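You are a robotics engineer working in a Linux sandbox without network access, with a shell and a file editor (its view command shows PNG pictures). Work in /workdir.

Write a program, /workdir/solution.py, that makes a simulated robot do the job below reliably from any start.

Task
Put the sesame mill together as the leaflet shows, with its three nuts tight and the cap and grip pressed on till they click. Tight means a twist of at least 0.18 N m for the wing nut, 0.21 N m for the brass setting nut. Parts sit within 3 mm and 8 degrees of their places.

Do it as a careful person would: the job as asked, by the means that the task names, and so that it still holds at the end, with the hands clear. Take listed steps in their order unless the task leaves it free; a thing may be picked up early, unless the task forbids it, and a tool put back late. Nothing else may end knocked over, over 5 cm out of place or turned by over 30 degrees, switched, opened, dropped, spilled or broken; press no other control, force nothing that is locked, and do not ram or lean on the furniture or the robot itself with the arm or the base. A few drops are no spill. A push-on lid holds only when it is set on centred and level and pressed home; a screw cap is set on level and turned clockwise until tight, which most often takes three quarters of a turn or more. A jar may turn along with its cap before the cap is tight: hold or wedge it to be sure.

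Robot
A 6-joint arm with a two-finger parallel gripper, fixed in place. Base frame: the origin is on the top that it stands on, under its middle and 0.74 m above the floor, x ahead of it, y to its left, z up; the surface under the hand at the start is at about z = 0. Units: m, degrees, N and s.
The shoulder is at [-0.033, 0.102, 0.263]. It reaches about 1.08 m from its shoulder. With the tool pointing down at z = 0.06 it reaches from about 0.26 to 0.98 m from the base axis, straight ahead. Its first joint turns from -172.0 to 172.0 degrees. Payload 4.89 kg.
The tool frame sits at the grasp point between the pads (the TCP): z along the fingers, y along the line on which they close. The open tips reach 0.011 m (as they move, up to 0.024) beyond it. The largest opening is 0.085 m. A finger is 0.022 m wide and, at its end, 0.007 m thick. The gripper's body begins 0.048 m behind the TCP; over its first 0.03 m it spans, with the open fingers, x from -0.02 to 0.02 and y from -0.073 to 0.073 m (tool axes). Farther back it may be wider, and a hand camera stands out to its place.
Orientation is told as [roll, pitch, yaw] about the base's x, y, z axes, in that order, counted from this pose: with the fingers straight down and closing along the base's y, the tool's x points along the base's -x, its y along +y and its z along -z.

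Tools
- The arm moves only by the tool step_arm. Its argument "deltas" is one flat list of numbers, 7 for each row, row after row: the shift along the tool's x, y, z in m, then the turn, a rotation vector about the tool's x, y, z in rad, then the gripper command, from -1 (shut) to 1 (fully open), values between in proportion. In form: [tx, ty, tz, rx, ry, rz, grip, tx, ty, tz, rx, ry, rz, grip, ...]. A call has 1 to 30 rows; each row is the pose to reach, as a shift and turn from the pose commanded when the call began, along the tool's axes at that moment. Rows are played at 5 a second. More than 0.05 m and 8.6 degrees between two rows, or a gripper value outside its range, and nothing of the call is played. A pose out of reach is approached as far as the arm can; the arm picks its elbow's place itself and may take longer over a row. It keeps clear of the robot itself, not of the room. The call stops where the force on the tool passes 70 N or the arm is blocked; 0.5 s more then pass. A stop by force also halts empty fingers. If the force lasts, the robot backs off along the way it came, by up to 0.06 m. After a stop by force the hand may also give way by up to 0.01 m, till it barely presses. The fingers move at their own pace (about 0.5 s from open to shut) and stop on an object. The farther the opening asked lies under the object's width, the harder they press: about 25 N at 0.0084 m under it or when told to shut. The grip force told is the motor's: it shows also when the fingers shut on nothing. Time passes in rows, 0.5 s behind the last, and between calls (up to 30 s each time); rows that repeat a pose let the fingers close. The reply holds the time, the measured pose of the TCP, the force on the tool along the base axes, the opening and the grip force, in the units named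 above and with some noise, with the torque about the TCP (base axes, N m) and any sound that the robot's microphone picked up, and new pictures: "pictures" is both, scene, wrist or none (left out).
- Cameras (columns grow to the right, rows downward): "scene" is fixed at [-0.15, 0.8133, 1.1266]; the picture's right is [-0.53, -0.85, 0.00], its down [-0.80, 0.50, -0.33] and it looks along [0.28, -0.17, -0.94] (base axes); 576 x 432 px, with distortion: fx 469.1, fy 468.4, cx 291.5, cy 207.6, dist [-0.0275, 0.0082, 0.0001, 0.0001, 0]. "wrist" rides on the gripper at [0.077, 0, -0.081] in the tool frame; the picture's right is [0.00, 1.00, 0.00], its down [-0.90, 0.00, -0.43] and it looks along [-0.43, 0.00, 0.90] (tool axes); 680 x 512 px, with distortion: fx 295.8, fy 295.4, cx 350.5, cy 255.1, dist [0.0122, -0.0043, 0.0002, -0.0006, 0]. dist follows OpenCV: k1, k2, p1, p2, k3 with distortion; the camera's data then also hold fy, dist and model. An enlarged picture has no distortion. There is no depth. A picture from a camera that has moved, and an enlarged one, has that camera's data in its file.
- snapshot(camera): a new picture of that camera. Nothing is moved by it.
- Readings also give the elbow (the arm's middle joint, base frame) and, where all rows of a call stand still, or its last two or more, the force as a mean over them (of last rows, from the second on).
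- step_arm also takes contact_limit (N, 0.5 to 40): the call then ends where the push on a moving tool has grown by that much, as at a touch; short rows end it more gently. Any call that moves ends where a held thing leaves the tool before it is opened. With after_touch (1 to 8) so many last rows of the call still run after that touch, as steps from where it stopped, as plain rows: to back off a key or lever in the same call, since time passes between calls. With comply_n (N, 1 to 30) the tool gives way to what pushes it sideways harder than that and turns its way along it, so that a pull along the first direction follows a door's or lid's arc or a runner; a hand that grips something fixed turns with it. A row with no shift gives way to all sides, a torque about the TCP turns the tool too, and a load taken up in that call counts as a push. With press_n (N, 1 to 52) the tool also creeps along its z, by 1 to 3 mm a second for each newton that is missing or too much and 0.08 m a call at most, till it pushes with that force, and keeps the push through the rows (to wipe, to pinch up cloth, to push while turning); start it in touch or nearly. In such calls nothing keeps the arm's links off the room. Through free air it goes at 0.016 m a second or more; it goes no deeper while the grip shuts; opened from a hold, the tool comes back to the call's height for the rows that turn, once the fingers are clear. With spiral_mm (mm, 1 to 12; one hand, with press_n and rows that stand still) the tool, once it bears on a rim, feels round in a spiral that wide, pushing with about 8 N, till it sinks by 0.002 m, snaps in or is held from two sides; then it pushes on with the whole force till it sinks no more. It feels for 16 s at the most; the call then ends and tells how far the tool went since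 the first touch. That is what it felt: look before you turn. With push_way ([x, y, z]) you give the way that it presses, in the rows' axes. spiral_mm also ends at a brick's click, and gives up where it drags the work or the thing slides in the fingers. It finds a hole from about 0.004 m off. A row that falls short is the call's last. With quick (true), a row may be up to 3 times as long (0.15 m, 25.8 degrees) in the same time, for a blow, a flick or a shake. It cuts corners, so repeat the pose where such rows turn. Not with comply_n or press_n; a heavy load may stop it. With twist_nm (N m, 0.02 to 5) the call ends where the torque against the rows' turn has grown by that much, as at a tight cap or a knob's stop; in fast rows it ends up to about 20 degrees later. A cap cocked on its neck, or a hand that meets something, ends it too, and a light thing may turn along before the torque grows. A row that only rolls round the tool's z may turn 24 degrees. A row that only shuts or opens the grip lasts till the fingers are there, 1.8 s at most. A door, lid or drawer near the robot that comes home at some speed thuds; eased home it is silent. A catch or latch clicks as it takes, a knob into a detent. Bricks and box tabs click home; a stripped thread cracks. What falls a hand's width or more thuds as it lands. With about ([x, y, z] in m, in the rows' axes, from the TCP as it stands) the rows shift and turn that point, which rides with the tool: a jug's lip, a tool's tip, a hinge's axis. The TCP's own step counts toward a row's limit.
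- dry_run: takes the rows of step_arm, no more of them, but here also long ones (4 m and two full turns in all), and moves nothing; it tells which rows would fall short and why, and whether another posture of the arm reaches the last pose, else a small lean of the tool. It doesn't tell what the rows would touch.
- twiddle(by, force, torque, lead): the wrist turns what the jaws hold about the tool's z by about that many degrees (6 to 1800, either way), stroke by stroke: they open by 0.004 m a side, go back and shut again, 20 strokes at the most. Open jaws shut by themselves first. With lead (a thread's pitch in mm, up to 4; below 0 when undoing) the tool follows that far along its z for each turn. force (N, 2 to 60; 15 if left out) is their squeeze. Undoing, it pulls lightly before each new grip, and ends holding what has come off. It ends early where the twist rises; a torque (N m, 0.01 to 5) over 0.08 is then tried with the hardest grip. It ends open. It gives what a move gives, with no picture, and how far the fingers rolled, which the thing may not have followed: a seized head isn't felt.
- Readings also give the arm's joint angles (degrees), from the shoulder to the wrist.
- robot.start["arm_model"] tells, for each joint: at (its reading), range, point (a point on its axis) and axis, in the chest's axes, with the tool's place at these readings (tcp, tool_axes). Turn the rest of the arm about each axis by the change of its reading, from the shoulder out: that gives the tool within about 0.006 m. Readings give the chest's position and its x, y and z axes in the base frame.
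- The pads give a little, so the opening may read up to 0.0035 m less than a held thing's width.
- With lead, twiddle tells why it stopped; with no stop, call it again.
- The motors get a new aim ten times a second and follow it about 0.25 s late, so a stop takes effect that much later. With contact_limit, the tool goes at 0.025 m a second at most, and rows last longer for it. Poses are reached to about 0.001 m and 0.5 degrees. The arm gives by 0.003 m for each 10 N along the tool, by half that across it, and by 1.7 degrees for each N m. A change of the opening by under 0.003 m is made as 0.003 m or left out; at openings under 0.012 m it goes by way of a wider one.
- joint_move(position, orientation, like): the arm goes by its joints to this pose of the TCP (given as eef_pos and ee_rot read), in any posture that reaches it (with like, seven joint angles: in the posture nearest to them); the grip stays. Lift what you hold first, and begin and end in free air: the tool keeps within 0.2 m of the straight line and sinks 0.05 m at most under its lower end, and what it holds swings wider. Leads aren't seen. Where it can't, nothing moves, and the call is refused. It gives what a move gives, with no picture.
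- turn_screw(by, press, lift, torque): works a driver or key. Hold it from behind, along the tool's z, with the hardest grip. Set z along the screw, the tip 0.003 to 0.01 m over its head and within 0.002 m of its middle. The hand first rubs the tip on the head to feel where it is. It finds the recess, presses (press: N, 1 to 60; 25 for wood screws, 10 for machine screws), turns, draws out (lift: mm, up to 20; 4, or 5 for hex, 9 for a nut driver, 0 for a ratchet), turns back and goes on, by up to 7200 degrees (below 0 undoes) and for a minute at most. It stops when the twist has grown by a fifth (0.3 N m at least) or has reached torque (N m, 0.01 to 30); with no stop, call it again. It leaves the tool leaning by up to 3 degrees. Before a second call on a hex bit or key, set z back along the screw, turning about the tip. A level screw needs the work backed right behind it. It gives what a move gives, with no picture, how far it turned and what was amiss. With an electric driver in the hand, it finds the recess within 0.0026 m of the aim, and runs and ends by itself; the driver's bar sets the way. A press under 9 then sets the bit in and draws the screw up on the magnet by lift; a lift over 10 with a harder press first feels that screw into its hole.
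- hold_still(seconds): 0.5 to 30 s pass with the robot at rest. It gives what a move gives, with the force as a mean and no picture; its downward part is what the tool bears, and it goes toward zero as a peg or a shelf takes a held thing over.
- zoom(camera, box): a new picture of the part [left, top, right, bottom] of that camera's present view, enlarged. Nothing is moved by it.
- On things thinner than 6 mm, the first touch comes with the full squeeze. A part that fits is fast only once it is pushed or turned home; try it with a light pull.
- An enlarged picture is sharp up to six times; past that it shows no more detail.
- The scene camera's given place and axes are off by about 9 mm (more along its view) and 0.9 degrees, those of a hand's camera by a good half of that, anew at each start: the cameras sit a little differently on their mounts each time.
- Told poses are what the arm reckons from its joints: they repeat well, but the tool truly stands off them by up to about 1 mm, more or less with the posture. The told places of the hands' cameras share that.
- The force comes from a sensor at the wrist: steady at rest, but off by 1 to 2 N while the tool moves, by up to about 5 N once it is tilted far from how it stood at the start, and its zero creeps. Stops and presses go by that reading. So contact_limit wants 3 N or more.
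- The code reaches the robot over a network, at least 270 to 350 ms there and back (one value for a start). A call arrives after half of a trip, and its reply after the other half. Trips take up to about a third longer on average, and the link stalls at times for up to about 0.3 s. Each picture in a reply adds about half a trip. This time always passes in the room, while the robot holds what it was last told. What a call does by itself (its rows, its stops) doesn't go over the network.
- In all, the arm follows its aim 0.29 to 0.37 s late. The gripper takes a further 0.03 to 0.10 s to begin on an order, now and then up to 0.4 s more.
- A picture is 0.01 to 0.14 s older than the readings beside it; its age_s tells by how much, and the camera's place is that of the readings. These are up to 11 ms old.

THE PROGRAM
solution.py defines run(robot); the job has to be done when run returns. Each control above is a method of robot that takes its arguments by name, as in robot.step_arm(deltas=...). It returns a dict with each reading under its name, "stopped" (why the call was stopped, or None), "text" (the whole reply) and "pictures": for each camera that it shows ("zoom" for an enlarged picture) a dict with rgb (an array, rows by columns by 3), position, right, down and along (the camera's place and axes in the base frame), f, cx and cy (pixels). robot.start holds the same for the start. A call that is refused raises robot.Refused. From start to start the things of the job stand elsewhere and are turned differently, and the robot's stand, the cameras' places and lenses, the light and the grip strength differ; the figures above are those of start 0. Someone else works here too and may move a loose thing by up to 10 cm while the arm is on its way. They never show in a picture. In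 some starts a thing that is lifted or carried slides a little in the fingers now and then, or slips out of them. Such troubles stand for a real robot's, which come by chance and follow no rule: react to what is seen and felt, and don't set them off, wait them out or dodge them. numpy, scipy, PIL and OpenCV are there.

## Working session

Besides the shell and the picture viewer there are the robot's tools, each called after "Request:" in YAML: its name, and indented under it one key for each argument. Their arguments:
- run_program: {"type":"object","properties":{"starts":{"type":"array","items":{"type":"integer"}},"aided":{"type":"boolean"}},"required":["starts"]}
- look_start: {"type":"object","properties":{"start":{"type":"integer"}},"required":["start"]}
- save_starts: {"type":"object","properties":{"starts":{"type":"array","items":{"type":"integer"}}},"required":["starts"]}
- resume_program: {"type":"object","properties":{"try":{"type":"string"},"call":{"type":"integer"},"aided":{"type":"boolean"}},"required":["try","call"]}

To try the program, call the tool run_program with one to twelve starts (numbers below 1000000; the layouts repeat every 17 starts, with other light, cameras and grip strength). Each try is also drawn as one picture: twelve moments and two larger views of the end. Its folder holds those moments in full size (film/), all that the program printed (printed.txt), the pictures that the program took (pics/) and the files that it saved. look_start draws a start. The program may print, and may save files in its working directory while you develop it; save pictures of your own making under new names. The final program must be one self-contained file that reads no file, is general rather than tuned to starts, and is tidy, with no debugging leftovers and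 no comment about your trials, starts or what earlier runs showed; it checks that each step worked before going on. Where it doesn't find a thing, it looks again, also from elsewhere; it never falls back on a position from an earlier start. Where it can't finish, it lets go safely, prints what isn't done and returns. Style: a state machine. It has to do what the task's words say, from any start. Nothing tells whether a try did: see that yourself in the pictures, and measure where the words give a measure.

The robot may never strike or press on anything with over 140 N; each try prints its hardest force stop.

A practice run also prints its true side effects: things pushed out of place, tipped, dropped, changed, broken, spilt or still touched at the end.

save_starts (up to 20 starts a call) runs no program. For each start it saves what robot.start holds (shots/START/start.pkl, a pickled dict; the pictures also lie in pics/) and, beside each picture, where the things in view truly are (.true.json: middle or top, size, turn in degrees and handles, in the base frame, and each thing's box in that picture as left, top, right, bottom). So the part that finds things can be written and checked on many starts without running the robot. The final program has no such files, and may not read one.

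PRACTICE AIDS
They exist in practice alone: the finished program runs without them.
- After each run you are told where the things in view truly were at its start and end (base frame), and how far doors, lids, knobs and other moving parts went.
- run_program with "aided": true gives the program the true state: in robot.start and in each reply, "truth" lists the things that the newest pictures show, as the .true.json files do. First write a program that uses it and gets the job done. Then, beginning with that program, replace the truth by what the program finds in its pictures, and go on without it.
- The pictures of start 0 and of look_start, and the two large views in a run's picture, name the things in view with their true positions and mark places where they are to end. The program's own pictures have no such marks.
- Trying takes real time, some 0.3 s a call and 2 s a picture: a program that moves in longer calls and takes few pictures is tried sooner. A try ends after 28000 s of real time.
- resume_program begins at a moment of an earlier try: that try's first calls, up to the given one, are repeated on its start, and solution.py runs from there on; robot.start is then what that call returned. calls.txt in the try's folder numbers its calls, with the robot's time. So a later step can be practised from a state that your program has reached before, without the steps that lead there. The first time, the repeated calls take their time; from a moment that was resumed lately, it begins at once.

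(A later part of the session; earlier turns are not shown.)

```bash
cd /workdir && ls && wc -l src/* && cat build.sh && cat final.py
```

```text
__pycache__
ba.py
build.sh
cal.py
core.py
dev_base.py
dev_drop.py
dev_probe.py
dev_reach.py
dev_survey.py
dev_turn.py
dev_x.py
dev_y.py
devlib.py
final.py
fit0.py
jt.py
lib0.py
mont.py
pics
rect.py
rep.py
replay.py
runs
sheet.py
shots
solution.py
src
src_025
src_026
src_027
src_030
src_030b
src_031
src_034
src_old1
start0
stats.py
sub.py
t1.py
t10.py
t11.py
t12.py
t13.py
t14.py
t15.py
t16.py
t17.py
t18.py
t19.py
t2.py
t20.py
t21.py
t22.py
t23.py
t24.py
t25.py
t26.py
t27.py
t28.py
t29.py
t3.py
t4.py
t5.py
t6.py
t7.py
t8.py
t9.py
tmp
  416 src/a_geom.py
  307 src/b_vision.py
  243 src/c_arm.py
  286 src/d_scene.py
  186 src/e_parts.py
  206 src/f_hand.py
  109 src/g_fit.py
  232 src/h_job.py
 1985 total
#!/bin/bash
# usage: build.sh [extra dev files]
cd /workdir; cat src/[a-h]_*.py > core.py; cat core.py "$@" > solution.py; python3 -m py_compile solution.py
"""builds the clean solution.py from src/"""
import re,glob,ast,sys
parts=[open(f).read().strip('\n') for f in sorted(glob.glob('src/[a-h]_*.py'))]
s='\n\n\n'.join(parts)+'\n'
s=re.sub(r'(?m)^ *DEBUG\w*\(.*\n','',s)
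a="    def run(self, state=None):\n        state = state or self.find_mill\n"; assert a in s
s=s.replace(a,"    def run(self):\n        state = self.find_mill\n")
assert 'DEBUG' not in s
t=ast.parse(s)
used={n.id for n in ast.walk(t) if isinstance(n,ast.Name) and isinstance(n.ctx,ast.Load)}|{n.attr for n in ast.walk(t) if isinstance(n,ast.Attribute) and isinstance(n.ctx,ast.Load)}
for n in ast.walk(t):
    if isinstance(n,(ast.FunctionDef,ast.ClassDef)) and n.name not in used and not n.name.startswith('__'): print('unused def',n.name)
    if isinstance(n,ast.Name) and isinstance(n.ctx,ast.Store) and n.id not in used and n.id!='_': print('unused name',n.id,n.lineno)
    if isinstance(n,ast.Attribute) and isinstance(n.ctx,ast.Store) and n.attr not in used: print('unused attr',n.attr,n.lineno)
    if isinstance(n,ast.alias) and (n.asname or n.name) not in used: print('unused import',n.name)
    if isinstance(n,ast.FunctionDef):
        loads={m.id for m in ast.walk(n) if isinstance(m,ast.Name) and isinstance(m.ctx,ast.Load)}
        for x in [a.arg for a in n.args.args]+[m.id for m in ast.walk(n) if isinstance(m,ast.Name) and isinstance(m.ctx,ast.Store)]:
            if x not in loads and x not in('_','self'): print('unused local',n.name,x)
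for i,l in enumerate(s.split('\n'),1):
    if len(l)>120 or l!=l.rstrip(): print('line',i,len(l),l[:60])
open(sys.argv[1] if len(sys.argv)>1 else 'solution.py','w').write(s); print(s.count('\n'),'lines')
```

```bash
cd /workdir && cat src/a_geom.py src/b_vision.py
```

```text
"""Puts the sesame mill together as its leaflet shows.

The hand's camera finds the mill and the parts by matching their edges. A state machine (Job, at the end) then takes
one part after the other, sets it in, fastens it and looks whether it sits right; after a setback it frees the hand,
looks for the part again and goes on.

Lengths are in mm and angles in degrees. A pose is a 4 x 4 matrix in the robot's base frame.
"""
from contextlib import suppress
from functools import cached_property, lru_cache
from itertools import product
from typing import NamedTuple

import cv2
import numpy as np
from scipy.optimize import least_squares
from scipy.spatial.distance import cdist
from scipy.spatial.transform import Rotation

# ---------------------------------------------------------------- poses

UP = np.array([0.0, 0.0, 1.0])
FINGERS_DOWN = np.diag([-1.0, 1.0, -1.0, 1.0])


def shift(x=0.0, y=0.0, z=0.0):
    pose = np.eye(4)
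    pose[:3, 3] = x, y, z
    return pose


def turn(x=0.0, y=0.0, z=0.0):
    """The pose turned by this rotation vector."""
    pose = np.eye(4)
    pose[:3, :3] = cv2.Rodrigues(np.radians([x, y, z], dtype=float))[0]
    return pose


def upright(x, y, z=0.0, yaw=0.0):
    return shift(x, y, z) @ turn(z=yaw)


def raised(pose, height):
    return shift(z=height) @ pose


def turned_about(point, *vector):
    return shift(*point) @ turn(*vector) @ shift(*np.negative(point))


def inverse(pose):
    back = np.eye(4)
    back[:3, :3] = pose[:3, :3].T
    back[:3, 3] = -pose[:3, :3].T @ pose[:3, 3]
    return back


def carry(pose, points):
    return np.asarray(points, float) @ pose[:3, :3].T + pose[:3, 3]


def turn_vector(pose):
    return np.degrees(Rotation.from_matrix(pose[:3, :3]).as_rotvec())


def yaw_of(pose):
    return np.degrees(np.arctan2(pose[1, 0], pose[0, 0]))


def tilt_of(pose):
    return np.degrees(np.arccos(np.clip(pose[2, 2], -1, 1)))


def wrap(angle, period=360.0):
    return (angle + period / 2) % period - period / 2


def heading(angle):
    return np.array([np.cos(np.radians(angle)), np.sin(np.radians(angle)), 0.0])


def bearing(vector):
    return np.degrees(np.arctan2(vector[1], vector[0]))


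def length(vector):
    return np.linalg.norm(vector, axis=-1)


def apart(one, other):
    """Level distance between two poses."""
    return length(one[:2, 3] - other[:2, 3])


# ---------------------------------------------------------------- shapes

def oblong(x0, x1, y0, y1):
    return [(x0, y0), (x1, y0), (x1, y1), (x0, y1)]


def hexagon(across_flats):
    return [tuple(heading(30 + 60 * k)[:2] * across_flats / np.sqrt(3)) for k in range(6)]


class Shape:
    """A thing's solid, and the edges that show in a picture of it, in its own frame (z up from its foot).

    period is the turn about z after which it looks the same; 0 for a round thing.
    """

    def __init__(self, pitch, period=0):
        self.pitch, self.period = pitch, period
        self.points, self.tangents = np.zeros((0, 3)), np.zeros((0, 3))
        self.lathes, self.blocks, self.walls = [], [], []

    def _add(self, points, tangents):
        self.points, self.tangents = np.vstack([self.points, points]), np.vstack([self.tangents, tangents])
        return self

    def ring(self, radius, z, at=(0, 0), span=(0, 360)):
        count = max(int(np.radians(span[1] - span[0]) * radius / self.pitch), int((span[1] - span[0]) / 30), 2)
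        angle = np.radians(span[0] + (np.arange(count) + 0.5) * (span[1] - span[0]) / count)
        cos, sin = np.cos(angle), np.sin(angle)
        return self._add(np.c_[at[0] + radius * cos, at[1] + radius * sin, z + 0 * cos], np.c_[-sin, cos, 0 * cos])

    def line(self, start, end, weight=1):
        start, span = np.array(start, float), np.subtract(end, start)
        count = max(round(weight * length(span) / self.pitch), 2)
        along = (np.arange(count)[:, None] + 0.5) / count
        return self._add(start + span * along, np.tile(span / length(span), (count, 1)))

    def outline(self, corners, z):
        for start, end in zip(corners, corners[1:] + corners[:1]):
            self.line((*start, z), (*end, z))
        return self

    def lathe(self, profile, at=(0, 0), bore=0.0, silhouette=True):
        """A turned solid; profile lists (radius, z) from the foot up, bore is a radius or such a list."""
        radii, heights = np.array(profile, float).T
        bores = np.array([(bore, 0)] if np.isscalar(bore) else bore, float).T
        self.lathes.append((np.array(at, float), radii, heights, bores))
        for (r0, z0), (r1, z1) in zip(profile, profile[1:]):
            if silhouette and z1 - z0 > 1:
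                count = max(round((z1 - z0) / self.pitch), 2)
                for part in (np.arange(count) + 0.5) / count:
                    self.walls.append((*at, r0 + (r1 - r0) * part, z0 + (z1 - z0) * part, (r1 - r0) / (z1 - z0)))
        return self

    def block(self, x0, x1, y0, y1, z0, z1):
        self.blocks.append((np.array([x0 + x1, y0 + y1, z0 + z1]) / 2, np.abs([x1 - x0, y1 - y0, z1 - z0]) / 2))
        return self

    def contains(self, points, skin=0.0):
        """Which points lie in the solid, at least skin under its surface."""
        inside = np.zeros(points.shape[:-1], bool)
        z = points[..., 2]
        for at, radii, heights, bores in self.lathes:
            radius = np.hypot(points[..., 0] - at[0], points[..., 1] - at[1])
            bore = np.interp(z, bores[1], bores[0])
            inside |= ((z > heights[0] + skin) & (z < heights[-1] - skin)
                       & (radius < np.interp(z, heights, radii) - skin) & ((radius > bore + skin) | (bore == 0)))
        for middle, half in self.blocks:
            inside |= (np.abs(points - middle) < half - skin).all(-1)
        return inside

    def edges(self, eye):
        """Points and directions of the fixed edges, and of the round walls' outlines as seen from eye."""
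        if not self.walls:
            return self.points, self.tangents
        x, y, radius, z, slope = np.array(self.walls).T
        cos = (radius + slope * (eye[2] - z)) / np.maximum(np.hypot(eye[0] - x, eye[1] - y), 1e-6)
        shown = np.abs(cos) < 0.95
        points, tangents = [self.points], [self.tangents]
        for side in (-1, 1):
            angle = np.arctan2(eye[1] - y, eye[0] - x) + side * np.arccos(np.clip(cos, -1, 1))
            points.append(np.c_[x + radius * np.cos(angle), y + radius * np.sin(angle), z][shown])
            tangents.append(np.c_[slope * np.cos(angle), slope * np.sin(angle), np.ones_like(z)][shown])
        return np.vstack(points), np.vstack(tangents)

    def from_above(self, pose):
        """The edges that show from straight above in this pose and run about level, in the pose's outer frame."""
        up = pose[2, :3]
        points, tangents = self.edges(1e5 * up + 1)
        covered = self.contains(points[:, None] + np.arange(1, 70)[:, None] * up, 0.45).any(1)
        shown = ~covered & (np.abs(tangents @ up) < 0.6 * length(tangents)) & (carry(pose, points)[:, 2] > 2)
        level = tangents[shown] @ pose[:3, :3].T * (1, 1, 0)
        return carry(pose, points[shown]), level / length(level)[:, None]

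    @cached_property
    def whole(self):
        """The same shape, with those edges too that tell which way up it lies."""
        whole = Shape(self.pitch, self.period)
        whole.blocks = self.blocks
        for at, radii, heights, bores in self.lathes:
            whole.lathe(list(zip(radii, heights)), at, bores.T)
            for radius, z in ((radii[0], heights[0]), (radii[-1], heights[-1])):
                whole.ring(radius - 0.2, z, at)
                if np.interp(z, bores[1], bores[0]):
                    whole.ring(np.interp(z, bores[1], bores[0]) + 0.4, z, at)
        new = cdist(whole.points, self.points).min(1) > max(self.pitch, 3 if self.period else 0)
        whole.points, whole.tangents = whole.points[new], whole.tangents[new]
        return whole._add(self.points, self.tangents)

    @cached_property
    def bounds(self):
        corners = [middle + side * half for middle, half in self.blocks for side in (-1, 1)]
        for at, radii, heights, _ in self.lathes:
            corners += [(*(at - radii.max()), heights[0]), (*(at + radii.max()), heights[-1])]
        return np.min(corners, 0), np.max(corners, 0)

    @property
    def middle(self):
        return np.mean(self.bounds, 0)

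    @cached_property
    def cloud(self):
        """Points all over the surface, for measuring clearances."""
        points = []
        for at, radii, heights, _ in self.lathes:
            for z in np.linspace(heights[0], heights[-1], int((heights[-1] - heights[0]) / 6) + 2):
                radius = np.interp(z, heights, radii)
                angles = np.linspace(0, 360, max(int(1.3 * radius), 8), endpoint=False)
                points += [heading(angle) * radius + (*at, z) for angle in angles]
        for middle, half in self.blocks:
            axes = [np.linspace(-size, size, int(size / 3) + 2) for size in half]
            grid = np.stack(np.meshgrid(*axes), -1).reshape(-1, 3)
            points += list(grid[(np.abs(grid) > half - 1e-6).any(1)] + middle)
        return np.array(points)

    @cached_property
    def corners(self):
        """The eight corners of each block."""
        return np.array([middle + half * list(product((-1, 1), repeat=3)) for middle, half in self.blocks])

    @cached_property
    def body(self):
        """Points inside the solid."""
        axes = [np.linspace(low, high, 19) for low, high in zip(*self.bounds)]
        grid = np.stack(np.meshgrid(*axes), -1).reshape(-1, 3)
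        return grid[self.contains(grid, 1.0)]

    def distance(self, points):
        """Least distance from the points to the blocks of this shape; below 0 inside one."""
        least = np.inf
        for middle, half in self.blocks:
            out = np.abs(points - middle) - half
            least = np.min(length(np.maximum(out, 0)) + np.minimum(out.max(1), 0), initial=least)
        return least


# The mill's frame lies on the table under the axle; the drawer goes in along +x.
PLATE_TOP, DECK_TOP, STUD_TOP, AXLE_TOP = 8.0, 54.0, 90.0, 168.5
DECK_SIDE, STUD_OFFSET, CRANK_THROW = 82.0, 64.0, 72.0


def mill_shape():
    shape = Shape(3.0, 360)
    shape.block(-49.5, 58, -66, 66, 46, DECK_TOP).block(-33.5, 42, -DECK_SIDE, DECK_SIDE, 46, DECK_TOP)
    shape.block(-124, 64, -60, 60, 0, PLATE_TOP)
    shape.lathe([(4, DECK_TOP), (4, AXLE_TOP)], silhouette=False).ring(3.1, AXLE_TOP)
    shape.line((-49.3, -64, 53.6), (-49.3, 64, 53.6)).line((57.8, -64, 53.6), (57.8, 64, 53.6))
    shape.line((-123.8, -58, 7.7), (-123.8, 58, 7.7))
    for side in (-1, 1):
        shape.block(-48, 56, 27 * side, 42 * side, PLATE_TOP, 46)
        for x in (-33.5, 42):
            shape.lathe([(16, 46), (16, DECK_TOP)], at=(x, 66 * side), silhouette=False)
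        shape.lathe([(3, DECK_TOP), (3, STUD_TOP)], at=(0, STUD_OFFSET * side), silhouette=False)
        shape.ring(4.75, 53.4, at=(0, 19 * side)).ring(2.2, STUD_TOP, at=(0, STUD_OFFSET * side))
        shape.line((-32, 81.9 * side, 53.6), (40, 81.9 * side, 53.6))
        shape.line((-118, 59.8 * side, 7.7), (-55, 59.8 * side, 7.7))
    return shape


def ring_shape(radius, bore, height, pitch=1.2):
    shape = Shape(pitch).lathe([(radius, 0), (radius, height)], bore=bore)
    return shape.ring(radius - 0.2, height - 0.1).ring(bore + 0.5, height - 0.2).ring(radius - 0.1, 0.1)


def drawer_shape():
    """Its frame lies under the middle of the box, with the handle toward -x."""
    shape = Shape(2.5, 360).block(-48, 48, -26, 26, 0, 4).block(-72, -48, -7, 7, 10, 31)
    for side in (-1, 1):
        shape.block(-48, 48, 22 * side, 26 * side, 0, 34).block(44 * side, 48 * side, -26, 26, 0, 34)
        shape.line((-45, 25.6 * side, 33.4), (45, 25.6 * side, 33.4))
        shape.line((-41, 22.2 * side, 33.4), (41, 22.2 * side, 33.4))
        shape.line((47.6 * side, -23, 33.4), (47.6 * side, 23, 33.4))
        shape.line((44.2 * side, -19, 33.4), (44.2 * side, 19, 33.4))
        shape.line((-70, 6.7 * side, 30.5), (-50, 6.7 * side, 30.5), weight=3)
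        shape.line((-46, 25.8 * side, 0.3), (46, 25.8 * side, 0.3))
    shape.line((-71.6, -5, 30.5), (-71.6, 5, 30.5), weight=3)
    for side in (-1, 1):
        shape.whole.line((47.6 * side, -23, 0.3), (47.6 * side, 23, 0.3))
        shape.whole.line((-70, 6.7 * side, 10.5), (-50, 6.7 * side, 10.5))
        for x, y, low, high in ((-71.6, 6.7, 12, 29), (-47.6, 25.6, 2, 32), (47.6, 25.6, 2, 32)):
            shape.whole.line((x, y * side, low), (x, y * side, high))
    return shape


def disc_shape():
    """Its flats face along y; only its top is ribbed."""
    shape = Shape(1.8, 180).lathe([(25, 0), (25, 11.8)], bore=8.7, silhouette=False).ring(8.9, 11.8)
    for side in (-1, 1):
        shape.block(20 * side, 26 * side, -10, 10, 0, 11.8)
        shape.ring(27.8, 11.8, span=(90 + 90 * side - 60, 90 + 90 * side + 60))
        shape.line((-12, 24.9 * side, 11.8), (12, 24.9 * side, 11.8))
        for angle in (54, 126):
            shape.line(heading(angle) * 11 * side + 11.8 * UP, heading(angle) * 26 * side + 11.8 * UP)
    shape.whole = Shape(1.8, 180).lathe([(25, 0), (25, 12.8)], bore=8.7, silhouette=False)
    shape.whole.blocks, shape.whole.walls = shape.blocks, Shape(1.8).lathe([(27.8, 0), (27.8, 11.8)]).walls
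    shape.whole._add(np.vstack([shape.points, shape.points * (1, 1, 0)]), np.vstack([shape.tangents] * 2))
    for x, y in product((-12.3, 12.3), (-25, 25)):
        shape.whole.line((x, y, 1), (x, y, 11))
    for angle, half, edge in product(range(-45, 46, 15), (0, 180), (-0.65, 0.65)):
        shape.whole.line(*carry(turn(z=angle + half), [(13, edge, 12.2), (23, edge, 12.2)]))
    return shape


def runner_shape():
    """Two flats of its hexagon face along x."""
    shape = Shape(1.6, 60).lathe([(28, 0), (28, 12)]).lathe([(10, 12), (10, 54)])
    shape.lathe([(7, 54), (7, 67)], bore=4.4, silhouette=False)
    shape.ring(27.8, 11.9).ring(9.8, 53.9).ring(4.7, 66.9).outline(hexagon(13.7), 66.9)
    for k in range(6):
        shape.ring(3.7, 11.9, at=heading(60 * k)[:2] * 15)
    return shape


def housing_shape():
    """Its ears lie along x."""
    shape = Shape(2.5, 180).lathe([(35, 0), (35, 31)], bore=[(30, 26), (18, 26.1)])
    shape.lathe([(22, 31), (22, 44)], bore=18).ring(21.8, 43.9).ring(18.2, 43.9).ring(34.8, 30.8)
    for side in (-1, 1):
        shape.block(35 * side, 75 * side, -11, 11, 0, 8).ring(3.8, 7.8, at=(STUD_OFFSET * side, 0))
        shape.line((74.8 * side, -5, 7.8), (74.8 * side, 5, 7.8))
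        for edge in (-10.8, 10.8):
            shape.line((37 * side, edge, 7.8), (68 * side, edge, 7.8))
    for side, edge in product((-1, 1), (-10.8, 10.8)):
        shape.whole.line((37 * side, edge, 0.2), (68 * side, edge, 0.2))
    return shape


def wing_nut_shape():
    """Its wings lie along x."""
    shape = Shape(0.9, 180).lathe([(7, 0), (7, 11)], bore=3.3).ring(6.8, 11).ring(3.9, 11)
< truncated lines 345-444 >
...t that moment."""

    def __init__(self, picture, tool_position, gap, mount):
        self.rgb, self.gap, self.mount = picture['rgb'], gap, mount
        self.focal, self.centre = picture['f'], np.array([picture['cx'], picture['cy']])
        self.tool = camera_pose(picture) @ inverse(CAMERA_MOUNT)
        self.tool[:3, 3] = tool_position
        self.size = np.array(self.rgb.shape[1::-1])
        self.image = cv2.GaussianBlur(np.log(self.rgb.astype(np.float32) + 20), (0, 0), 0.8)
        self._fields = {}

    @property
    def camera(self):
        return self.tool @ self.mount

    @cached_property
    def clear(self):
        """1 where the picture is not covered by the fingers."""
        clear = np.ones(self.rgb.shape[:2], np.float32)
        signs = np.array(list(product((-1, 1), repeat=3)))
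        for middle, half in hand_shape(self.gap, whole=False).blocks:
            corners = self.project(carry(self.tool, middle + signs * (half + 1.5))).clip(-5000, 5000)
            cv2.fillConvexPoly(clear, cv2.convexHull(corners.astype(np.int32)), 0.0)
        return clear

    def project(self, points, mount=None):
        local = carry(inverse(self.tool @ (self.mount if mount is None else mount)), points)
        return local[..., :2] / np.maximum(local[..., 2:], 1.0) * self.focal + self.centre

    def scale(self, point):
        """Pixels to the mm at this point."""
        return self.focal / max(carry(inverse(self.camera), point)[2], 20.0)

    def frames(self, pixels, border=3):
        return ((pixels > border) & (pixels < self.size - 1 - border)).all(-1)

    def hidden(self, points, solids):
        """Which points lie out of the picture, or behind the fingers or one of the (shape, pose) solids."""
        rays = self.camera[:3, 3] - points
        steps = np.r_[np.arange(1, 12), np.arange(12, 40, 2), np.arange(40, 260, 4)]
        steps = np.minimum(steps[None, :], 0.9 * length(rays)[:, None])
        samples = points[:, None] + (rays / length(rays)[:, None])[:, None] * steps[..., None]
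        hidden = ~self.frames(self.project(points))
        for shape, pose in [(hand_shape(self.gap, whole=False), self.tool), *solids]:
            local = carry(inverse(pose), samples)
            low, high = shape.bounds
            near = ((local > low) & (local < high)).all(-1)
            inside = np.zeros_like(near)
            inside[near] = shape.contains(local[near], 0.45)
            hidden |= inside.any(1)
        return hidden

    def edges(self, shape, pose, solids=()):
        """The shape's edge points that show here (own frame), and their unit normals in the picture."""
        points, tangents = shape.edges(carry(inverse(pose), self.camera[:3, 3]))
        shown = ~self.hidden(carry(pose, points), [(shape, pose), *solids])
        points, tangents = points[shown], tangents[shown]
        along = self.project(carry(pose, points + 0.1 * tangents)) - self.project(carry(pose, points))
        return points, along[:, ::-1] * (-1, 1) / (length(along)[:, None] + 1e-9)

    def field(self, blur):
        blur = round(max(blur, 0.5) * 2) / 2
        if blur not in self._fields:
            self._fields[blur] = edge_field(self.image, blur)
        return self._fields[blur]

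    def nearest_edges(self, pixels, normals, reach):
        """For each pixel the best edge within reach along its normal: how far off it is, and its strength."""
        offsets = np.arange(-np.ceil(reach) - 1.5, np.ceil(reach) + 1.6, 0.5)
        along = normals[:, ::-1] * (-1, 1)
        grid = (pixels[:, None, None] + normals[:, None, None] * offsets[None, :, None, None]
                + along[:, None, None] * np.array([-1.5, 0, 1.5])[None, None, :, None])
        grid = grid.reshape(len(pixels), -1, 2).astype(np.float32)
        values = cv2.remap(self.image, grid[..., 0], grid[..., 1], cv2.INTER_CUBIC, borderMode=cv2.BORDER_REPLICATE)
        values = values.reshape(len(pixels), len(offsets), 3, 3).mean(2)
        slope = length(values[:, 2:] - values[:, :-2])
        before, here, after, offsets = slope[:, :-2], slope[:, 1:-1], slope[:, 2:], offsets[2:-2]
        peaks = np.where((here >= before) & (here > after), here, 0)
        best = np.argmax(np.sqrt(peaks) * np.exp(-0.8 * (offsets / reach) ** 2), 1)
        rows = np.arange(len(pixels))
        a, b, c = before[rows, best], here[rows, best], after[rows, best]
        return offsets[best] + np.clip(0.25 * (a - c) / np.minimum(a - 2 * b + c, -1e-9), -0.5, 0.5), peaks[rows, best]

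    def tints(self, points):
        """The tints at these points; not a number where the picture doesn't show them or is burnt out."""
        pixels = self.project(points)
        x, y = np.moveaxis(np.round(pixels).astype(int).clip(0, self.size - 1), -1, 0)
        logs = np.log(self.rgb[y, x] + 8.0)
        shown = self.frames(pixels) & (self.clear[y, x] > 0) & (self.rgb[y, x].max(-1) < 252)
        return np.where(shown[..., None], logs[..., ::2] - logs[..., 1:2], np.nan)


def median_tint(views, points, least=0.0):
    """The tint at these points; None unless the pictures show the least share of them."""
    tints = np.vstack([view.tints(points) for view in views])
    shown = ~np.isnan(tints[:, 0])
    return np.median(tints[shown], 0) if shown.mean() > least else None


def edge_field(image, blur):
    """For each pixel, how surely an edge runs there, times the cosine and sine of twice its normal's angle."""
    dx = cv2.Sobel(image, cv2.CV_32F, 1, 0, scale=1 / 8)
    dy = cv2.Sobel(image, cv2.CV_32F, 0, 1, scale=1 / 8)
    xx, yy, xy = (np.einsum('ijk,ijk->ij', a, b) for a, b in ((dx, dx), (dy, dy), (dx, dy)))
    field = np.dstack([xx - yy, 2 * xy]) / (xx + yy + 0.05 ** 2)[..., None]
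    return cv2.GaussianBlur(field, (0, 0), blur)


def doubled(normals):
    return np.c_[normals[:, 0] ** 2 - normals[:, 1] ** 2, 2 * normals[:, 0] * normals[:, 1]]


def scan(views, shape, pose, reach, turns=(0,), solids=(), axes=None):
    """The pose whose edges match best on a grid of shifts along two axes (level ones if left out) and of turns."""
    axes = np.eye(3)[:2] if axes is None else np.array(axes)
    step = max(reach / 16, 0.4)
    grid = np.arange(-reach, reach + step / 2, step)
    shifts = np.stack(np.meshgrid(grid, grid), -1).reshape(-1, 2) @ axes
    best, best_score = pose, -np.inf
    for angle in turns:
        turned, total, count = turned_about(pose[:3, 3], 0, 0, angle) @ pose, np.zeros(len(shifts)), 0
        for view in views:
            points, normals = view.edges(shape, turned, solids)
            pixels = view.project(carry(turned, points)[None] + shifts[:, None]).astype(np.float32)
            if len(points):
                field = view.field(0.6 * step * view.scale(pose[:3, 3]))
                found = cv2.remap(field, pixels[..., 0], pixels[..., 1], cv2.INTER_LINEAR)
                total, count = total + np.einsum('ijk,jk->i', found, doubled(normals)), count + len(points)
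        if total.max() / max(count, 30) > best_score:
            best, best_score = shift(*shifts[total.argmax()]) @ turned, total.max() / max(count, 30)
    return best


def edge_score(view, shape, pose, solids):
    """How well the shape's edges match the picture in this pose."""
    points, normals = view.edges(shape, pose, solids)
    x, y = np.round(view.project(carry(pose, points))).astype(int).T
    return np.sum(view.field(0.4 * view.scale(pose[:3, 3]))[y, x] * doubled(normals)) / max(len(points), 30)


def refine(views, shape, model, leeway, reaches=FINE_REACHES, solids=()):
    """Fits a model's numbers to the shape's edges, and tells the share of edge points that then lie on an edge.

    model(numbers) gives the shape's pose and the camera's mount (None: as it is); the numbers start at 0
    and are expected to stay within their leeway.
    """
    numbers, leeway, share = np.zeros(len(leeway)), np.array(leeway, float), 0.0
    for reach in reaches:
        pose, mount = model(numbers)
        pairs, expected = [], 0
        for view in views:
            points, normals = view.edges(shape, pose, solids)
            if len(points):
                pixels, scale = view.project(carry(pose, points), mount), view.scale(pose[:3, 3])
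                offsets, strength = view.nearest_edges(pixels, normals, max(reach * scale, 1.5))
                good, spread = strength > 0.025, max(reach * scale / 3, 0.5)
                targets = pixels + normals * offsets[:, None]
                pairs.append((view, points[good], targets[good], normals[good] / spread))
                expected += len(points)
        if sum(len(pair[1]) for pair in pairs) < 12:
            return numbers, 0.0

        def misses(trial):
            pose, mount = model(trial)
            return np.concatenate([((view.project(carry(pose, points), mount) - targets) * normals).sum(1)
                                   for view, points, targets, normals in pairs])

        def residuals(trial):
            miss = misses(trial)
            return np.r_[np.sign(miss) * np.sqrt(np.log1p(miss ** 2)), trial / leeway]

        numbers = least_squares(residuals, numbers, max_nfev=12, xtol=1e-4, ftol=1e-4).x
        share = np.sum(np.abs(misses(numbers)) < 1.8) / expected
    return numbers, share


def yaw_period(shape, pose):
    """The turn about the vertical after which the shape looks the same in this pose; 0 if it always does."""
    return shape.period if abs(pose[2, 2]) > 0.97 else 360


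def fit(views, shape, pose, reach, twist=0, solids=(), rise=0.01, sway=0.01):
    """Where a thing lies near pose, and how well it matches there.

    It is sought within reach and twist, and may stand higher or lower by about rise, and tilt by about sway.
    """
    period = yaw_period(shape, pose)
    pose = scan(views, shape, pose, reach, np.linspace(-twist, twist, twist + 1) if period else (0,), solids)

    def model(n):
        return shift(*n[:3]) @ turned_about(carry(pose, shape.middle), *n[3:]) @ pose, None

    leeway = 3, 3, rise, sway, sway, 10 if period else 0.01
    numbers, share = refine(views, shape, model, leeway, (5, 3.5, 2.3) * (sway > 1) + FINE_REACHES, solids)
    return model(numbers)[0], share


class Match(NamedTuple):
    """How well a thing in this pose fits some pictures: merit counts the strength of the edges as well."""
    pose: np.ndarray
    share: float
    merit: float


def match(views, shape, pose, reach, solids, **leeway):
    pose, share = fit(views, shape, pose, reach, 4, solids, **leeway)
    return Match(pose, share, share * np.mean([edge_score(view, shape, pose, solids) for view in views]))


def best_first(matches):
    return sorted(matches, key=lambda found: -found.merit)


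class Plan:
    """Pictures laid onto level planes, on a grid in the frame of origin, to search for a shape's level edges."""

    def __init__(self, views, origin, x_range, y_range, cell=1.0, margin=0.0):
        self.views, self.origin, self.cell = views, origin, cell
        self.xs, self.ys = (np.arange(low - margin, high + margin, cell) for low, high in (x_range, y_range))
        self.within = np.outer(self.ys == self.ys.clip(*y_range), self.xs == self.xs.clip(*x_range))
        self._layers = {}

    def free_cells(self, solids):
        """The cells within the ranges where none of the (shape, pose) solids stands."""
        covered, size = np.zeros(self.within.shape, np.uint8), round(9 / self.cell)
        for shape, pose in solids:
            points = carry(inverse(self.origin) @ pose, shape.cloud)
            cells = (points[np.abs(points[:, 2] - 16) < 15, :2] - (self.xs[0], self.ys[0])) / self.cell
            for x, y in np.unique(np.round(cells).astype(int), axis=0):
                cv2.circle(covered, (int(x), int(y)), size // 4, 1, -1)
        covered = cv2.morphologyEx(covered, cv2.MORPH_CLOSE, np.ones((size, size)))
        outlines, _ = cv2.findContours(covered, cv2.RETR_EXTERNAL, cv2.CHAIN_APPROX_SIMPLE)
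        return self.within & (cv2.drawContours(covered, outlines, -1, 1, -1) == 0)

    def warp(self, view, image, z):
        lens = np.array([[view.focal, 0, view.centre[0]], [0, view.focal, view.centre[1]], [0, 0, 1]])
        grid = np.array([[self.cell, 0, self.xs[0]], [0, self.cell, self.ys[0]], [0, 0, z], [0, 0, 1]])
        mapping = lens @ (inverse(view.camera) @ self.origin)[:3] @ grid
        return cv2.warpPerspective(image, mapping, (len(self.xs), len(self.ys)),
                                   flags=cv2.INTER_LINEAR | cv2.WARP_INVERSE_MAP)

    def layer(self, z):
        """The edge field at this height, as a mean over the pictures that show each cell."""
        if z not in self._layers:
            total, count = 0.0, 0.0
            for view in self.views:
                shown = cv2.erode(self.warp(view, view.clear, z), np.ones((5, 5))) > 0.99
                total = total + edge_field(self.warp(view, view.image, z), 0.7) * shown[..., None]
                count = count + shown
            self._layers[z] = total / np.maximum(count, 1)[..., None].astype(np.float32)
        return self._layers[z]

    def matches(self, shape, rest, count, free=None):
        """The poses, rest shifted and turned level, where the shape's edges match best on the free cells."""
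        rest = shift(*-carry(rest, shape.middle)[:2]) @ rest
        (points, tangents), period = shape.from_above(rest), yaw_period(shape, rest)
        radius = length(points[:, :2]).max()
        pool = int(np.clip(radius / self.cell / 14, 1, 8))
        cell, heights = self.cell * pool, 2 * np.round(points[:, 2] / 2)
        half, steps = int(radius / cell) + 2, int(np.ceil(np.radians(period) * radius / (1.5 * cell))) or 1
        layers = {z: np.pad(cv2.blur(self.layer(z), (pool | 1, pool | 1))[::pool, ::pool] * (pool | 1) ** 0.6,
                            ((half, half), (half, half), (0, 0))).transpose(2, 0, 1).copy() for z in set(heights)}
        xs, ys = self.xs[::pool], self.ys[::pool]
        best, best_yaw = np.full((len(ys), len(xs)), -1.0, np.float32), np.zeros((len(ys), len(xs)))
        for yaw in np.arange(steps) * period / steps:
            cells = np.round(carry(turn(z=yaw), points)[:, :2] / cell).astype(int) + half
            score = np.zeros_like(best)
            for (x, y), z, weights in zip(cells, heights, -doubled(carry(turn(z=yaw), tangents)) / len(points)):
                for layer, weight in zip(layers[z], weights):
                    cv2.scaleAdd(layer[y:y + len(ys), x:x + len(xs)], weight, score, score)
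            best_yaw[score > best] = yaw
            best = np.maximum(best, score)
        if free is not None:
            best[~free[::pool, ::pool]] = -1
        found = []
        while len(found) < count and best.max() > 0.03:
            y, x = np.unravel_index(best.argmax(), best.shape)
            found.append(self.origin @ upright(xs[x], ys[y], 0, best_yaw[y, x]) @ rest)
            cv2.circle(best, (int(x), int(y)), int(max(10, radius / 3) / cell), -1.0, -1)
        return found
```

```bash
cd /workdir && sed -n 340,420p src/a_geom.py; sed -n 1,32p src/b_vision.py; cat src/c_arm.py
```

```text
def wing_nut_shape():
    """Its wings lie along x."""
    shape = Shape(0.9, 180).lathe([(7, 0), (7, 11)], bore=3.3).ring(6.8, 11).ring(3.9, 11)
    for side in (-1, 1):
        shape.block(6 * side, 12 * side, -1.7, 1.7, 3, 11).block(11 * side, 17 * side, -1.7, 1.7, 9, 19)
        shape.outline(oblong(11.4 * side, 16.2 * side, -1.5, 1.5), 19)
        for edge in (-1.6, 1.6):
            shape.line((7.2 * side, edge, 11.6), (11.2 * side, edge, 18.6))
    rim = [(7, 1.4), (11.8, 3), (16.9, 12), (15.8, 18.8)]
    for side, edge, ((x0, z0), (x1, z1)) in product((-1, 1), (-1.6, 1.6), zip(rim, rim[1:])):
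        shape.whole.line((x0 * side, edge, z0), (x1 * side, edge, z1))
    return shape


def hopper_shape():
    shape = Shape(3.0).lathe([(25.5, 0), (25.5, 12), (45, 32)], bore=[(22.7, 12), (42, 32)], silhouette=False)
    return shape.ring(45, 32).ring(42, 32).ring(22.7, 12)


def crank_shape():
    """Its frame lies under the hub, with the arm along +x."""
    end = (CRANK_THROW, 0)
    shape = Shape(1.6, 360).lathe([(14, 0), (14, 12)], bore=8).block(13, 63, -7, 7, 2, 10)
    shape.lathe([(10.5, 0), (10.5, 12)], at=end).lathe([(3.8, 12), (3.8, 24)], at=end, silhouette=False)
    shape.ring(13.8, 11.9).ring(10.3, 11.9, at=end).outline(hexagon(15.3), 11.9)
    shape.line((15, -6.6, 9.6), (61, -6.6, 9.6)).line((15, 6.6, 9.6), (61, 6.6, 9.6))
    for side in (-1, 1):
        shape.whole.line((15, 6.6 * side, 2.2), (61, 6.6 * side, 2.2))
        shape.whole.line((CRANK_THROW + 3.8 * side, 0, 13), (CRANK_THROW + 3.8 * side, 0, 23), weight=3)
    return shape


def cap_shape():
    shape = Shape(1.0).lathe([(8, 0), (8, 10), (7.2, 13.5), (4, 16)], bore=[(4.2, 9), (0, 9.1)])
    return shape.ring(4, 16).ring(7.9, 10).ring(7.9, 0.1)


def grip_shape():
    shape = Shape(1.5).lathe([(10.5, 0), (10.5, 13), (13.4, 23), (13.4, 28), (9.6, 35)], bore=[(4.2, 13), (0, 13.1)])
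    shape.ring(9.6, 35).ring(13.4, 25).ring(10.4, 0.1).whole.ring(10.4, 13)
    return shape


def setting_nut_shape():
    shape = Shape(1.8).lathe([(9, 0), (9, 4)], silhouette=False).lathe([(15.9, 4), (15.9, 14)], bore=4.4)
    return shape.ring(15.7, 13.9).ring(4.9, 13.8).ring(15.8, 4.1)


MILL = mill_shape()
SHAPES = {
    'drawer': drawer_shape(), 'bush': ring_shape(8, 4.3, 13), 'disc': disc_shape(), 'runner': runner_shape(),
    'housing': housing_shape(), 'spacer': ring_shape(8, 3.3, 12), 'wing nut': wing_nut_shape(),
    'hopper': hopper_shape(), 'crank': crank_shape(), 'collar': ring_shape(11, 4.4, 8),
    'nut': setting_nut_shape(), 'cap': cap_shape(), 'grip': grip_shape()}


def tip_reach(gap):
    """How far the fingertips stand beyond the TCP at this opening."""
    return np.sqrt(57.15 ** 2 - (gap / 2 - 6) ** 2) - 32.85


@lru_cache(maxsize=64)
def hand_shape(gap, whole=True):
    """The fingers at this opening in the tool frame; whole adds the body, the camera and the wrist."""
    shape, tip, half = Shape(3.0), tip_reach(gap), gap / 2
    for side in (-1, 1):
        shape.block(-11, 11, half * side, (half + 7.5) * side, tip - 38, tip)
        shape.block(-11, 11, half * side, (half + 14) * side, tip - 38, tip - 12)
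        shape.block(-19, 19, half * side, (half + 31) * side, tip - 62, tip - 36)
        shape.block(-19, 19, 8 * side, (48 + gap / 3.4) * side, -52, -38)
        shape.block(-20, 20, 0, (62.5 + gap / 8.1) * side, -100, -48)
    if whole:
        shape.block(-38, 38, -38, 38, -150, -78).block(-62, 60, -22, 22, -150, -100)
        shape.block(55, 100, -24, 24, -125, -80).block(-55, 55, -55, 55, -300, -150)
    return shape

# ---------------------------------------------------------------- seeing

CAMERA_MOUNT = shift(76.9, 0, -81.8) @ turn(y=-25.47) @ turn(z=90)
CAMERA_SIZE, CAMERA_CENTRE, CAMERA_FOCAL = np.array([680, 512]), np.array([350.5, 255.1]), 295.8
FINE_REACHES = 1.5, 0.8, 0.5

# Tints are log(red / green) and log(blue / green), counted from those of the table.
TINTS = {'table': (0, 0), 'wood': (0.065, -0.13), 'brass': (-0.03, -0.42), 'grey': (-0.18, 0.26), 'red': (0.72, 0.19),
         'blue': (-0.5, 0.67), 'orange': (0.4, -0.45), 'green': (-0.7, 0.1)}
GLINTS = {'brass': (-0.17, -0.15)}  # the tint where a glint burns out two of the three channels


def colour_miss(tint, colour):
    """How much farther the tint lies from this colour than from the nearest one."""
    own = TINTS[colour], GLINTS.get(colour, TINTS[colour])
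    return length(tint - own).min() - length(tint - list(TINTS.values())).min()


def camera_pose(picture):
    pose = shift(*np.multiply(picture['position'], 1000))
    axes = np.array([picture['right'], picture['down'], picture['along']], float).T
    pose[:3, :3] = Rotation.from_matrix(axes).as_matrix()
    return pose


class View:
    """A picture from the hand's camera, with the pose of the tool and the opening at that moment."""

    def __init__(self, picture, tool_position, gap, mount):
        self.rgb, self.gap, self.mount = picture['rgb'], gap, mount
        self.focal, self.centre = picture['f'], np.array([picture['cx'], picture['cy']])

# ---------------------------------------------------------------- moving

FIRST_AXIS, SHOULDER_HEIGHT, WRIST_OFFSET = np.array([60.0, 0, 0]), 263.0, 133.7
UPPER_ARM, FOREARM, WRIST_LINK, WRIST_TO_TCP, ARM_RADIUS = 425.0, 392.0, 100.0, 242.0, 60.0
SHUT, FULL_OPENING, ROLL_LIMIT, FOLD_LIMIT, HOVER, TRAVEL_HEIGHT = 0.0, 85.0, 168.0, 48.0, 55.0, 250.0


class Setback(Exception):
    """A step did not go as it should."""


def posture(tool):
    """For a pose of the tool: the first joint, the last joint, and the way from the shoulder to the wrist."""
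    wrist = tool[:3, 3] - WRIST_TO_TCP * tool[:3, 2] - FIRST_AXIS
    first = bearing(wrist) - np.degrees(np.arcsin(min(WRIST_OFFSET / length(wrist[:2]), 1)))
    across = heading(first + 90)
    outward = np.cross(tool[:3, 2], across)
    outward /= length(outward) + 1e-9
    roll = np.degrees(np.arctan2(tool[:3, 1] @ outward, -tool[:3, 0] @ outward))
    return first, roll, wrist - WRIST_LINK * outward - WRIST_OFFSET * across - SHOULDER_HEIGHT * UP


def wrist_roll(start, goal):
    """About how far the tool rolls between two poses, going the way round that the last joint allows."""
    (first0, roll0, _), (first1, roll1, _) = posture(start), posture(goal)
    return roll1 - roll0 - wrap(first1 - first0)


def upper_arm_rise(way):
    """The upper arm's angle over the level, for this way from the shoulder to the wrist."""
    stretch = length(way)
    bend = (UPPER_ARM ** 2 + stretch ** 2 - FOREARM ** 2) / (2 * UPPER_ARM * stretch)
    return np.arcsin(way[2] / stretch) + np.arccos(np.clip(bend, -1, 1))


def reach_error(tool):
    """0 where the arm has room for this pose; 1 where it is too far out, -1 where it is too near the robot."""
    first, _, way = posture(tool)
    if length(way) > UPPER_ARM + FOREARM - 12:
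        return 1
    return -1 if way @ heading(first) < 0 or length(way) < 163 or np.degrees(upper_arm_rise(way)) > 103 else 0


def forearm(tool):
    """Points along the middle of the forearm and the wrist's housings, for this pose of the tool."""
    first, _, way = posture(tool)
    shoulder, rise, across = FIRST_AXIS + SHOULDER_HEIGHT * UP, upper_arm_rise(way), heading(first + 90)
    elbow, end = shoulder + UPPER_ARM * (np.cos(rise) * heading(first) + np.sin(rise) * UP), shoulder + way
    bend, wrist = end + WRIST_OFFSET * across, carry(tool, (0, 0, -WRIST_TO_TCP))
    links = (elbow, end, 14), (end - 30 * across, bend, 6), (bend, wrist, 4)
    return np.vstack([np.linspace(*link) for link in links])


def wrist_is_free(tool):
    """Whether the last joint is within its range, and the hand is not folded against the forearm."""
    first, roll, _ = posture(tool)
    return abs(roll) < ROLL_LIMIT and abs(tool[:3, 2] @ heading(first + 90)) < np.sin(np.radians(FOLD_LIMIT))


def reachable(tool):
    return reach_error(tool) == 0 and wrist_is_free(tool)


def within_reach(tool):
    """The pose, moved toward or away from the robot until the arm has room to spare."""
    outward = heading(bearing(tool[:3, 3] - FIRST_AXIS))
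    for _ in range(60):
        error = reach_error(shift(*(10 * outward)) @ tool) + reach_error(shift(*(-10 * outward)) @ tool)
        if not error:
            break
        tool = shift(*(-5 * np.sign(error) * outward)) @ tool
    return tool


def hand_at(position, yaw, lean=0.0, toward=0.0):
    """The tool with its fingers down, or leaning so that they point toward that bearing."""
    return shift(*position) @ turn(*(heading(toward - 90) * lean)) @ turn(z=yaw) @ FINGERS_DOWN


def swing_between(one, other):
    """The rotation vector that takes one direction into the other."""
    swing = np.cross(one, other)
    return swing * np.degrees(np.arctan2(length(swing), one @ other)) / (length(swing) + 1e-12)


def waypoints(start, goal, level=False):
    """The way from one pose in free air to another, over everything on the table; level keeps a held part so."""
    def climb(pose):
        reach = length((pose[:3, 3] - FIRST_AXIS)[:2])
        inward = heading(bearing(pose[:3, 3] - FIRST_AXIS)) * (np.clip(reach, 500, 720) - reach)
        top, lean = shift(*inward) @ raised(pose, max(TRAVEL_HEIGHT - pose[2, 3], 0)), swing_between(pose[:3, 2], -UP)
        straight = [turned_about(top[:3, 3], *lean) @ top] if length(lean) > 35 and not level else []
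        return [within_reach(raised(pose, max(115 - pose[2, 3], 0))), top, *straight]

    up, down = climb(start), climb(goal)[::-1]
    swing = -wrist_roll(up[-1], down[0])
    swing += wrap(yaw_of(goal @ inverse(start)) - swing)
    parts = np.linspace(0, 1, int(abs(swing) / 23.5) + 2)[1:-1] if level else []
    across = [within_reach(shift(*((1 - part) * up[-1] + part * down[0])[:3, 3]) @ turn(z=swing * part)
                           @ shift(*-start[:3, 3]) @ start) for part in parts]
    return [*up, *across, *down, goal]


def clearance(tool, gap, cloud):
    return hand_shape(round(gap)).distance(carry(inverse(tool), cloud))


def free_space(tool, gap, cloud):
    """How clear hand and arm stay on the last stretch down to this pose."""
    near, links = cloud[length(cloud[:, :2] - tool[:2, 3]) < 290], forearm(tool)
    by_the_arm = min(cdist(links, cloud[cloud[:, 2] > 45]).min(), links[:, 2].min() - 45) - ARM_RADIUS
    return min(by_the_arm, *(clearance(raised(tool, height), gap, near) for height in (0, 20, 45)))


def room(tool, gap, cloud):
    """The free space at a pose that the hand comes straight down to; below 0 where it can't get there."""
    gets_there = reachable(tool) and reachable(raised(tool, HOVER)) and abs(posture(tool)[1]) < ROLL_LIMIT - 6
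    return free_space(tool, gap, cloud) if gets_there else -1.0


class Arm:
    """The robot's controls, with the commanded pose kept track of."""

    def __init__(self, robot):
        self.robot, self.mount, self.clicks = robot, CAMERA_MOUNT, 0
        self._read(robot.start)
        self.aim, self.opening, self.exact = self.pose, self.gap, False

    def _read(self, reply):
        self.reply, self.stopped = reply, reply['stopped']
        self.pose = shift(*np.multiply(reply['eef_pos'], 1000))
        self.pose[:3, :3] = Rotation.from_euler('xyz', reply['ee_rot'], degrees=True).as_matrix()
        self.pose = self.pose @ FINGERS_DOWN
        self.gap = reply['finger_gap'] * 1000
        self.force, self.twist = np.array(reply['contact_force']), -self.pose[:3, 2] @ reply['torque']
        self.clicks += sum(line.startswith('heard') and ('snap' in line or 'click' in line)
                           for line in reply['text'].splitlines())

    def _deltas(self, poses, openings):
        deltas = []
        for pose, opening in zip(poses, openings):
            step = inverse(self.aim) @ pose
            deltas += [*step[:3, 3] / 1000, *np.radians(turn_vector(step)),
                       np.clip(2 * opening / FULL_OPENING - 1, -1, 1)]
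        return [float(value) for value in deltas]

    def play(self, poses, openings=None, **options):
        """One call through these poses; tells whether it ran to its end."""
        openings = [self.opening] * len(poses) if openings is None else openings
        self._read(self.robot.step_arm(deltas=self._deltas(poses, openings), **options))
        self.opening = openings[-1]
        fell_short = 'out of reach' in self.reply['text']
        if fell_short or 'press_n' in options:
            self.aim = self.pose
        else:
            self.aim = poses[-1] if self.stopped is None else self._nearest([self.aim, *poses])
        ended = self.stopped is None and not fell_short
        self.exact &= ended and 'press_n' not in options
        return ended

    def _nearest(self, poses):
        """The place on the way through these poses that the tool has got to."""
        way = [start @ shift(*(part * step[:3, 3])) @ turn(*(part * turn_vector(step)))
               for start, step in ((start, inverse(start) @ end) for start, end in zip(poses, poses[1:]))
               for part in np.linspace(0, 1, 25)]
        return min(way, key=lambda pose: np.sum(((pose - self.pose) * (57, 57, 57, 1)) ** 2))

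    def route(self, start, goal, step):
        """Poses on the straight way to goal."""
        swing, expected = swing_between(start[:3, 2], goal[:3, 2]), wrist_roll(start, goal)
        roll = expected + wrap(yaw_of(inverse(turn(*swing) @ start) @ goal) - expected)
        way = goal[:3, 3] - start[:3, 3]
        only_rolls = length(way) < 0.01 and length(swing) < 0.01
        turning = np.hypot(roll, length(swing)) / (20 if only_rolls else 8)
        count = int(np.ceil(max(length(way) / step, turning, 1)))
        origin = shift(*-start[:3, 3]) @ start
        return [shift(*(start[:3, 3] + way * part)) @ turn(*(swing * part)) @ origin @ turn(z=roll * part)
                for part in np.arange(1, count + 1) / count]

    def move(self, *goals, opening=None, step=45.0, rest=0, **options):
        """Goes through the goals on straight lines; tells whether it got there."""
        poses, start = [], self.aim
        for goal in goals:
            poses, start = poses + self.route(start, goal, step), goal
        poses += [start] * rest
        if opening is not None:
            self.opening = opening
        calls = -(-len(poses) // 30)
        size = -(-len(poses) // calls)
        return all(self.play(poses[first:first + size], **options) for first in range(0, len(poses), size))

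    def go(self, *goals, roughly=False, **options):
        """A move through free air; roughly lets it end where the arm's reach does."""
        if not self.move(*goals, **options) and (self.stopped or not roughly):
            raise Setback('the arm was stopped on its way: ' + str(self.stopped or 'out of reach'))

    def can_go(self, *goals):
        """Asks the robot whether it can follow the straight lines through these goals."""
        poses, start = [], self.aim
        for goal in goals:
            way = self.route(start, goal, 45.0)
            if not all(map(wrist_is_free, way)):
                return False
            poses, start = poses + way[:0:-8][::-1] + way[:len(way) == 1], goal
        return 'fall short' not in self.robot.dry_run(deltas=self._deltas(poses, [self.opening] * len(poses)))['text']

    def sync(self):
        """In free air: makes the commanded pose exactly known again after a stop."""
        if not self.exact:
            angles = Rotation.from_matrix((self.aim @ FINGERS_DOWN)[:3, :3]).as_euler('xyz', degrees=True)
            with suppress(self.robot.Refused):
                self._read(self.robot.joint_move(position=(self.aim[:3, 3] / 1000).tolist(),
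                                                 orientation=angles.tolist(), like=self.reply['joint angles']))
                self.exact = self.stopped is None

    def land(self, goal):
        """Comes to rest at goal; the joints stick in short moves, so a miss is mended by a new run-up."""
        self.go(goal, rest=2)
        for attempt in range(3):
            if apart(self.pose, goal) < 0.5:
                return
            aside = shift(*(heading(bearing(goal[:3, 3] - FIRST_AXIS) + 60 + 120 * attempt) * 7 + 3 * UP)) @ goal
            self.go(aside, aside, goal, rest=3)

    def wait(self, seconds=0.5):
        self._read(self.robot.hold_still(seconds=seconds))

    def set_opening(self, opening):
        self.play([self.aim] * 2, [opening] * 2)

    def look(self, point=None, radius=None):
        """A picture of what lies within radius of point; of the camera's whole field if they are left out."""
        low, high = np.zeros(2), CAMERA_SIZE
        if point is not None:
            local = carry(inverse(self.pose @ self.mount), point)
            depth = max(local[2], 30.0)
            half = np.minimum(max(CAMERA_FOCAL * radius / depth, 43) * CAMERA_SIZE / CAMERA_SIZE[1], CAMERA_SIZE / 2)
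            middle = np.clip(local[:2] / depth * CAMERA_FOCAL + CAMERA_CENTRE, half, CAMERA_SIZE - half)
            low, high = middle - half, middle + half
        reply = self.robot.zoom(camera='wrist', box=[int(value) for value in (*low, *high)])
        return View(reply['pictures']['zoom'], self.pose[:3, 3], self.gap, self.mount)
```

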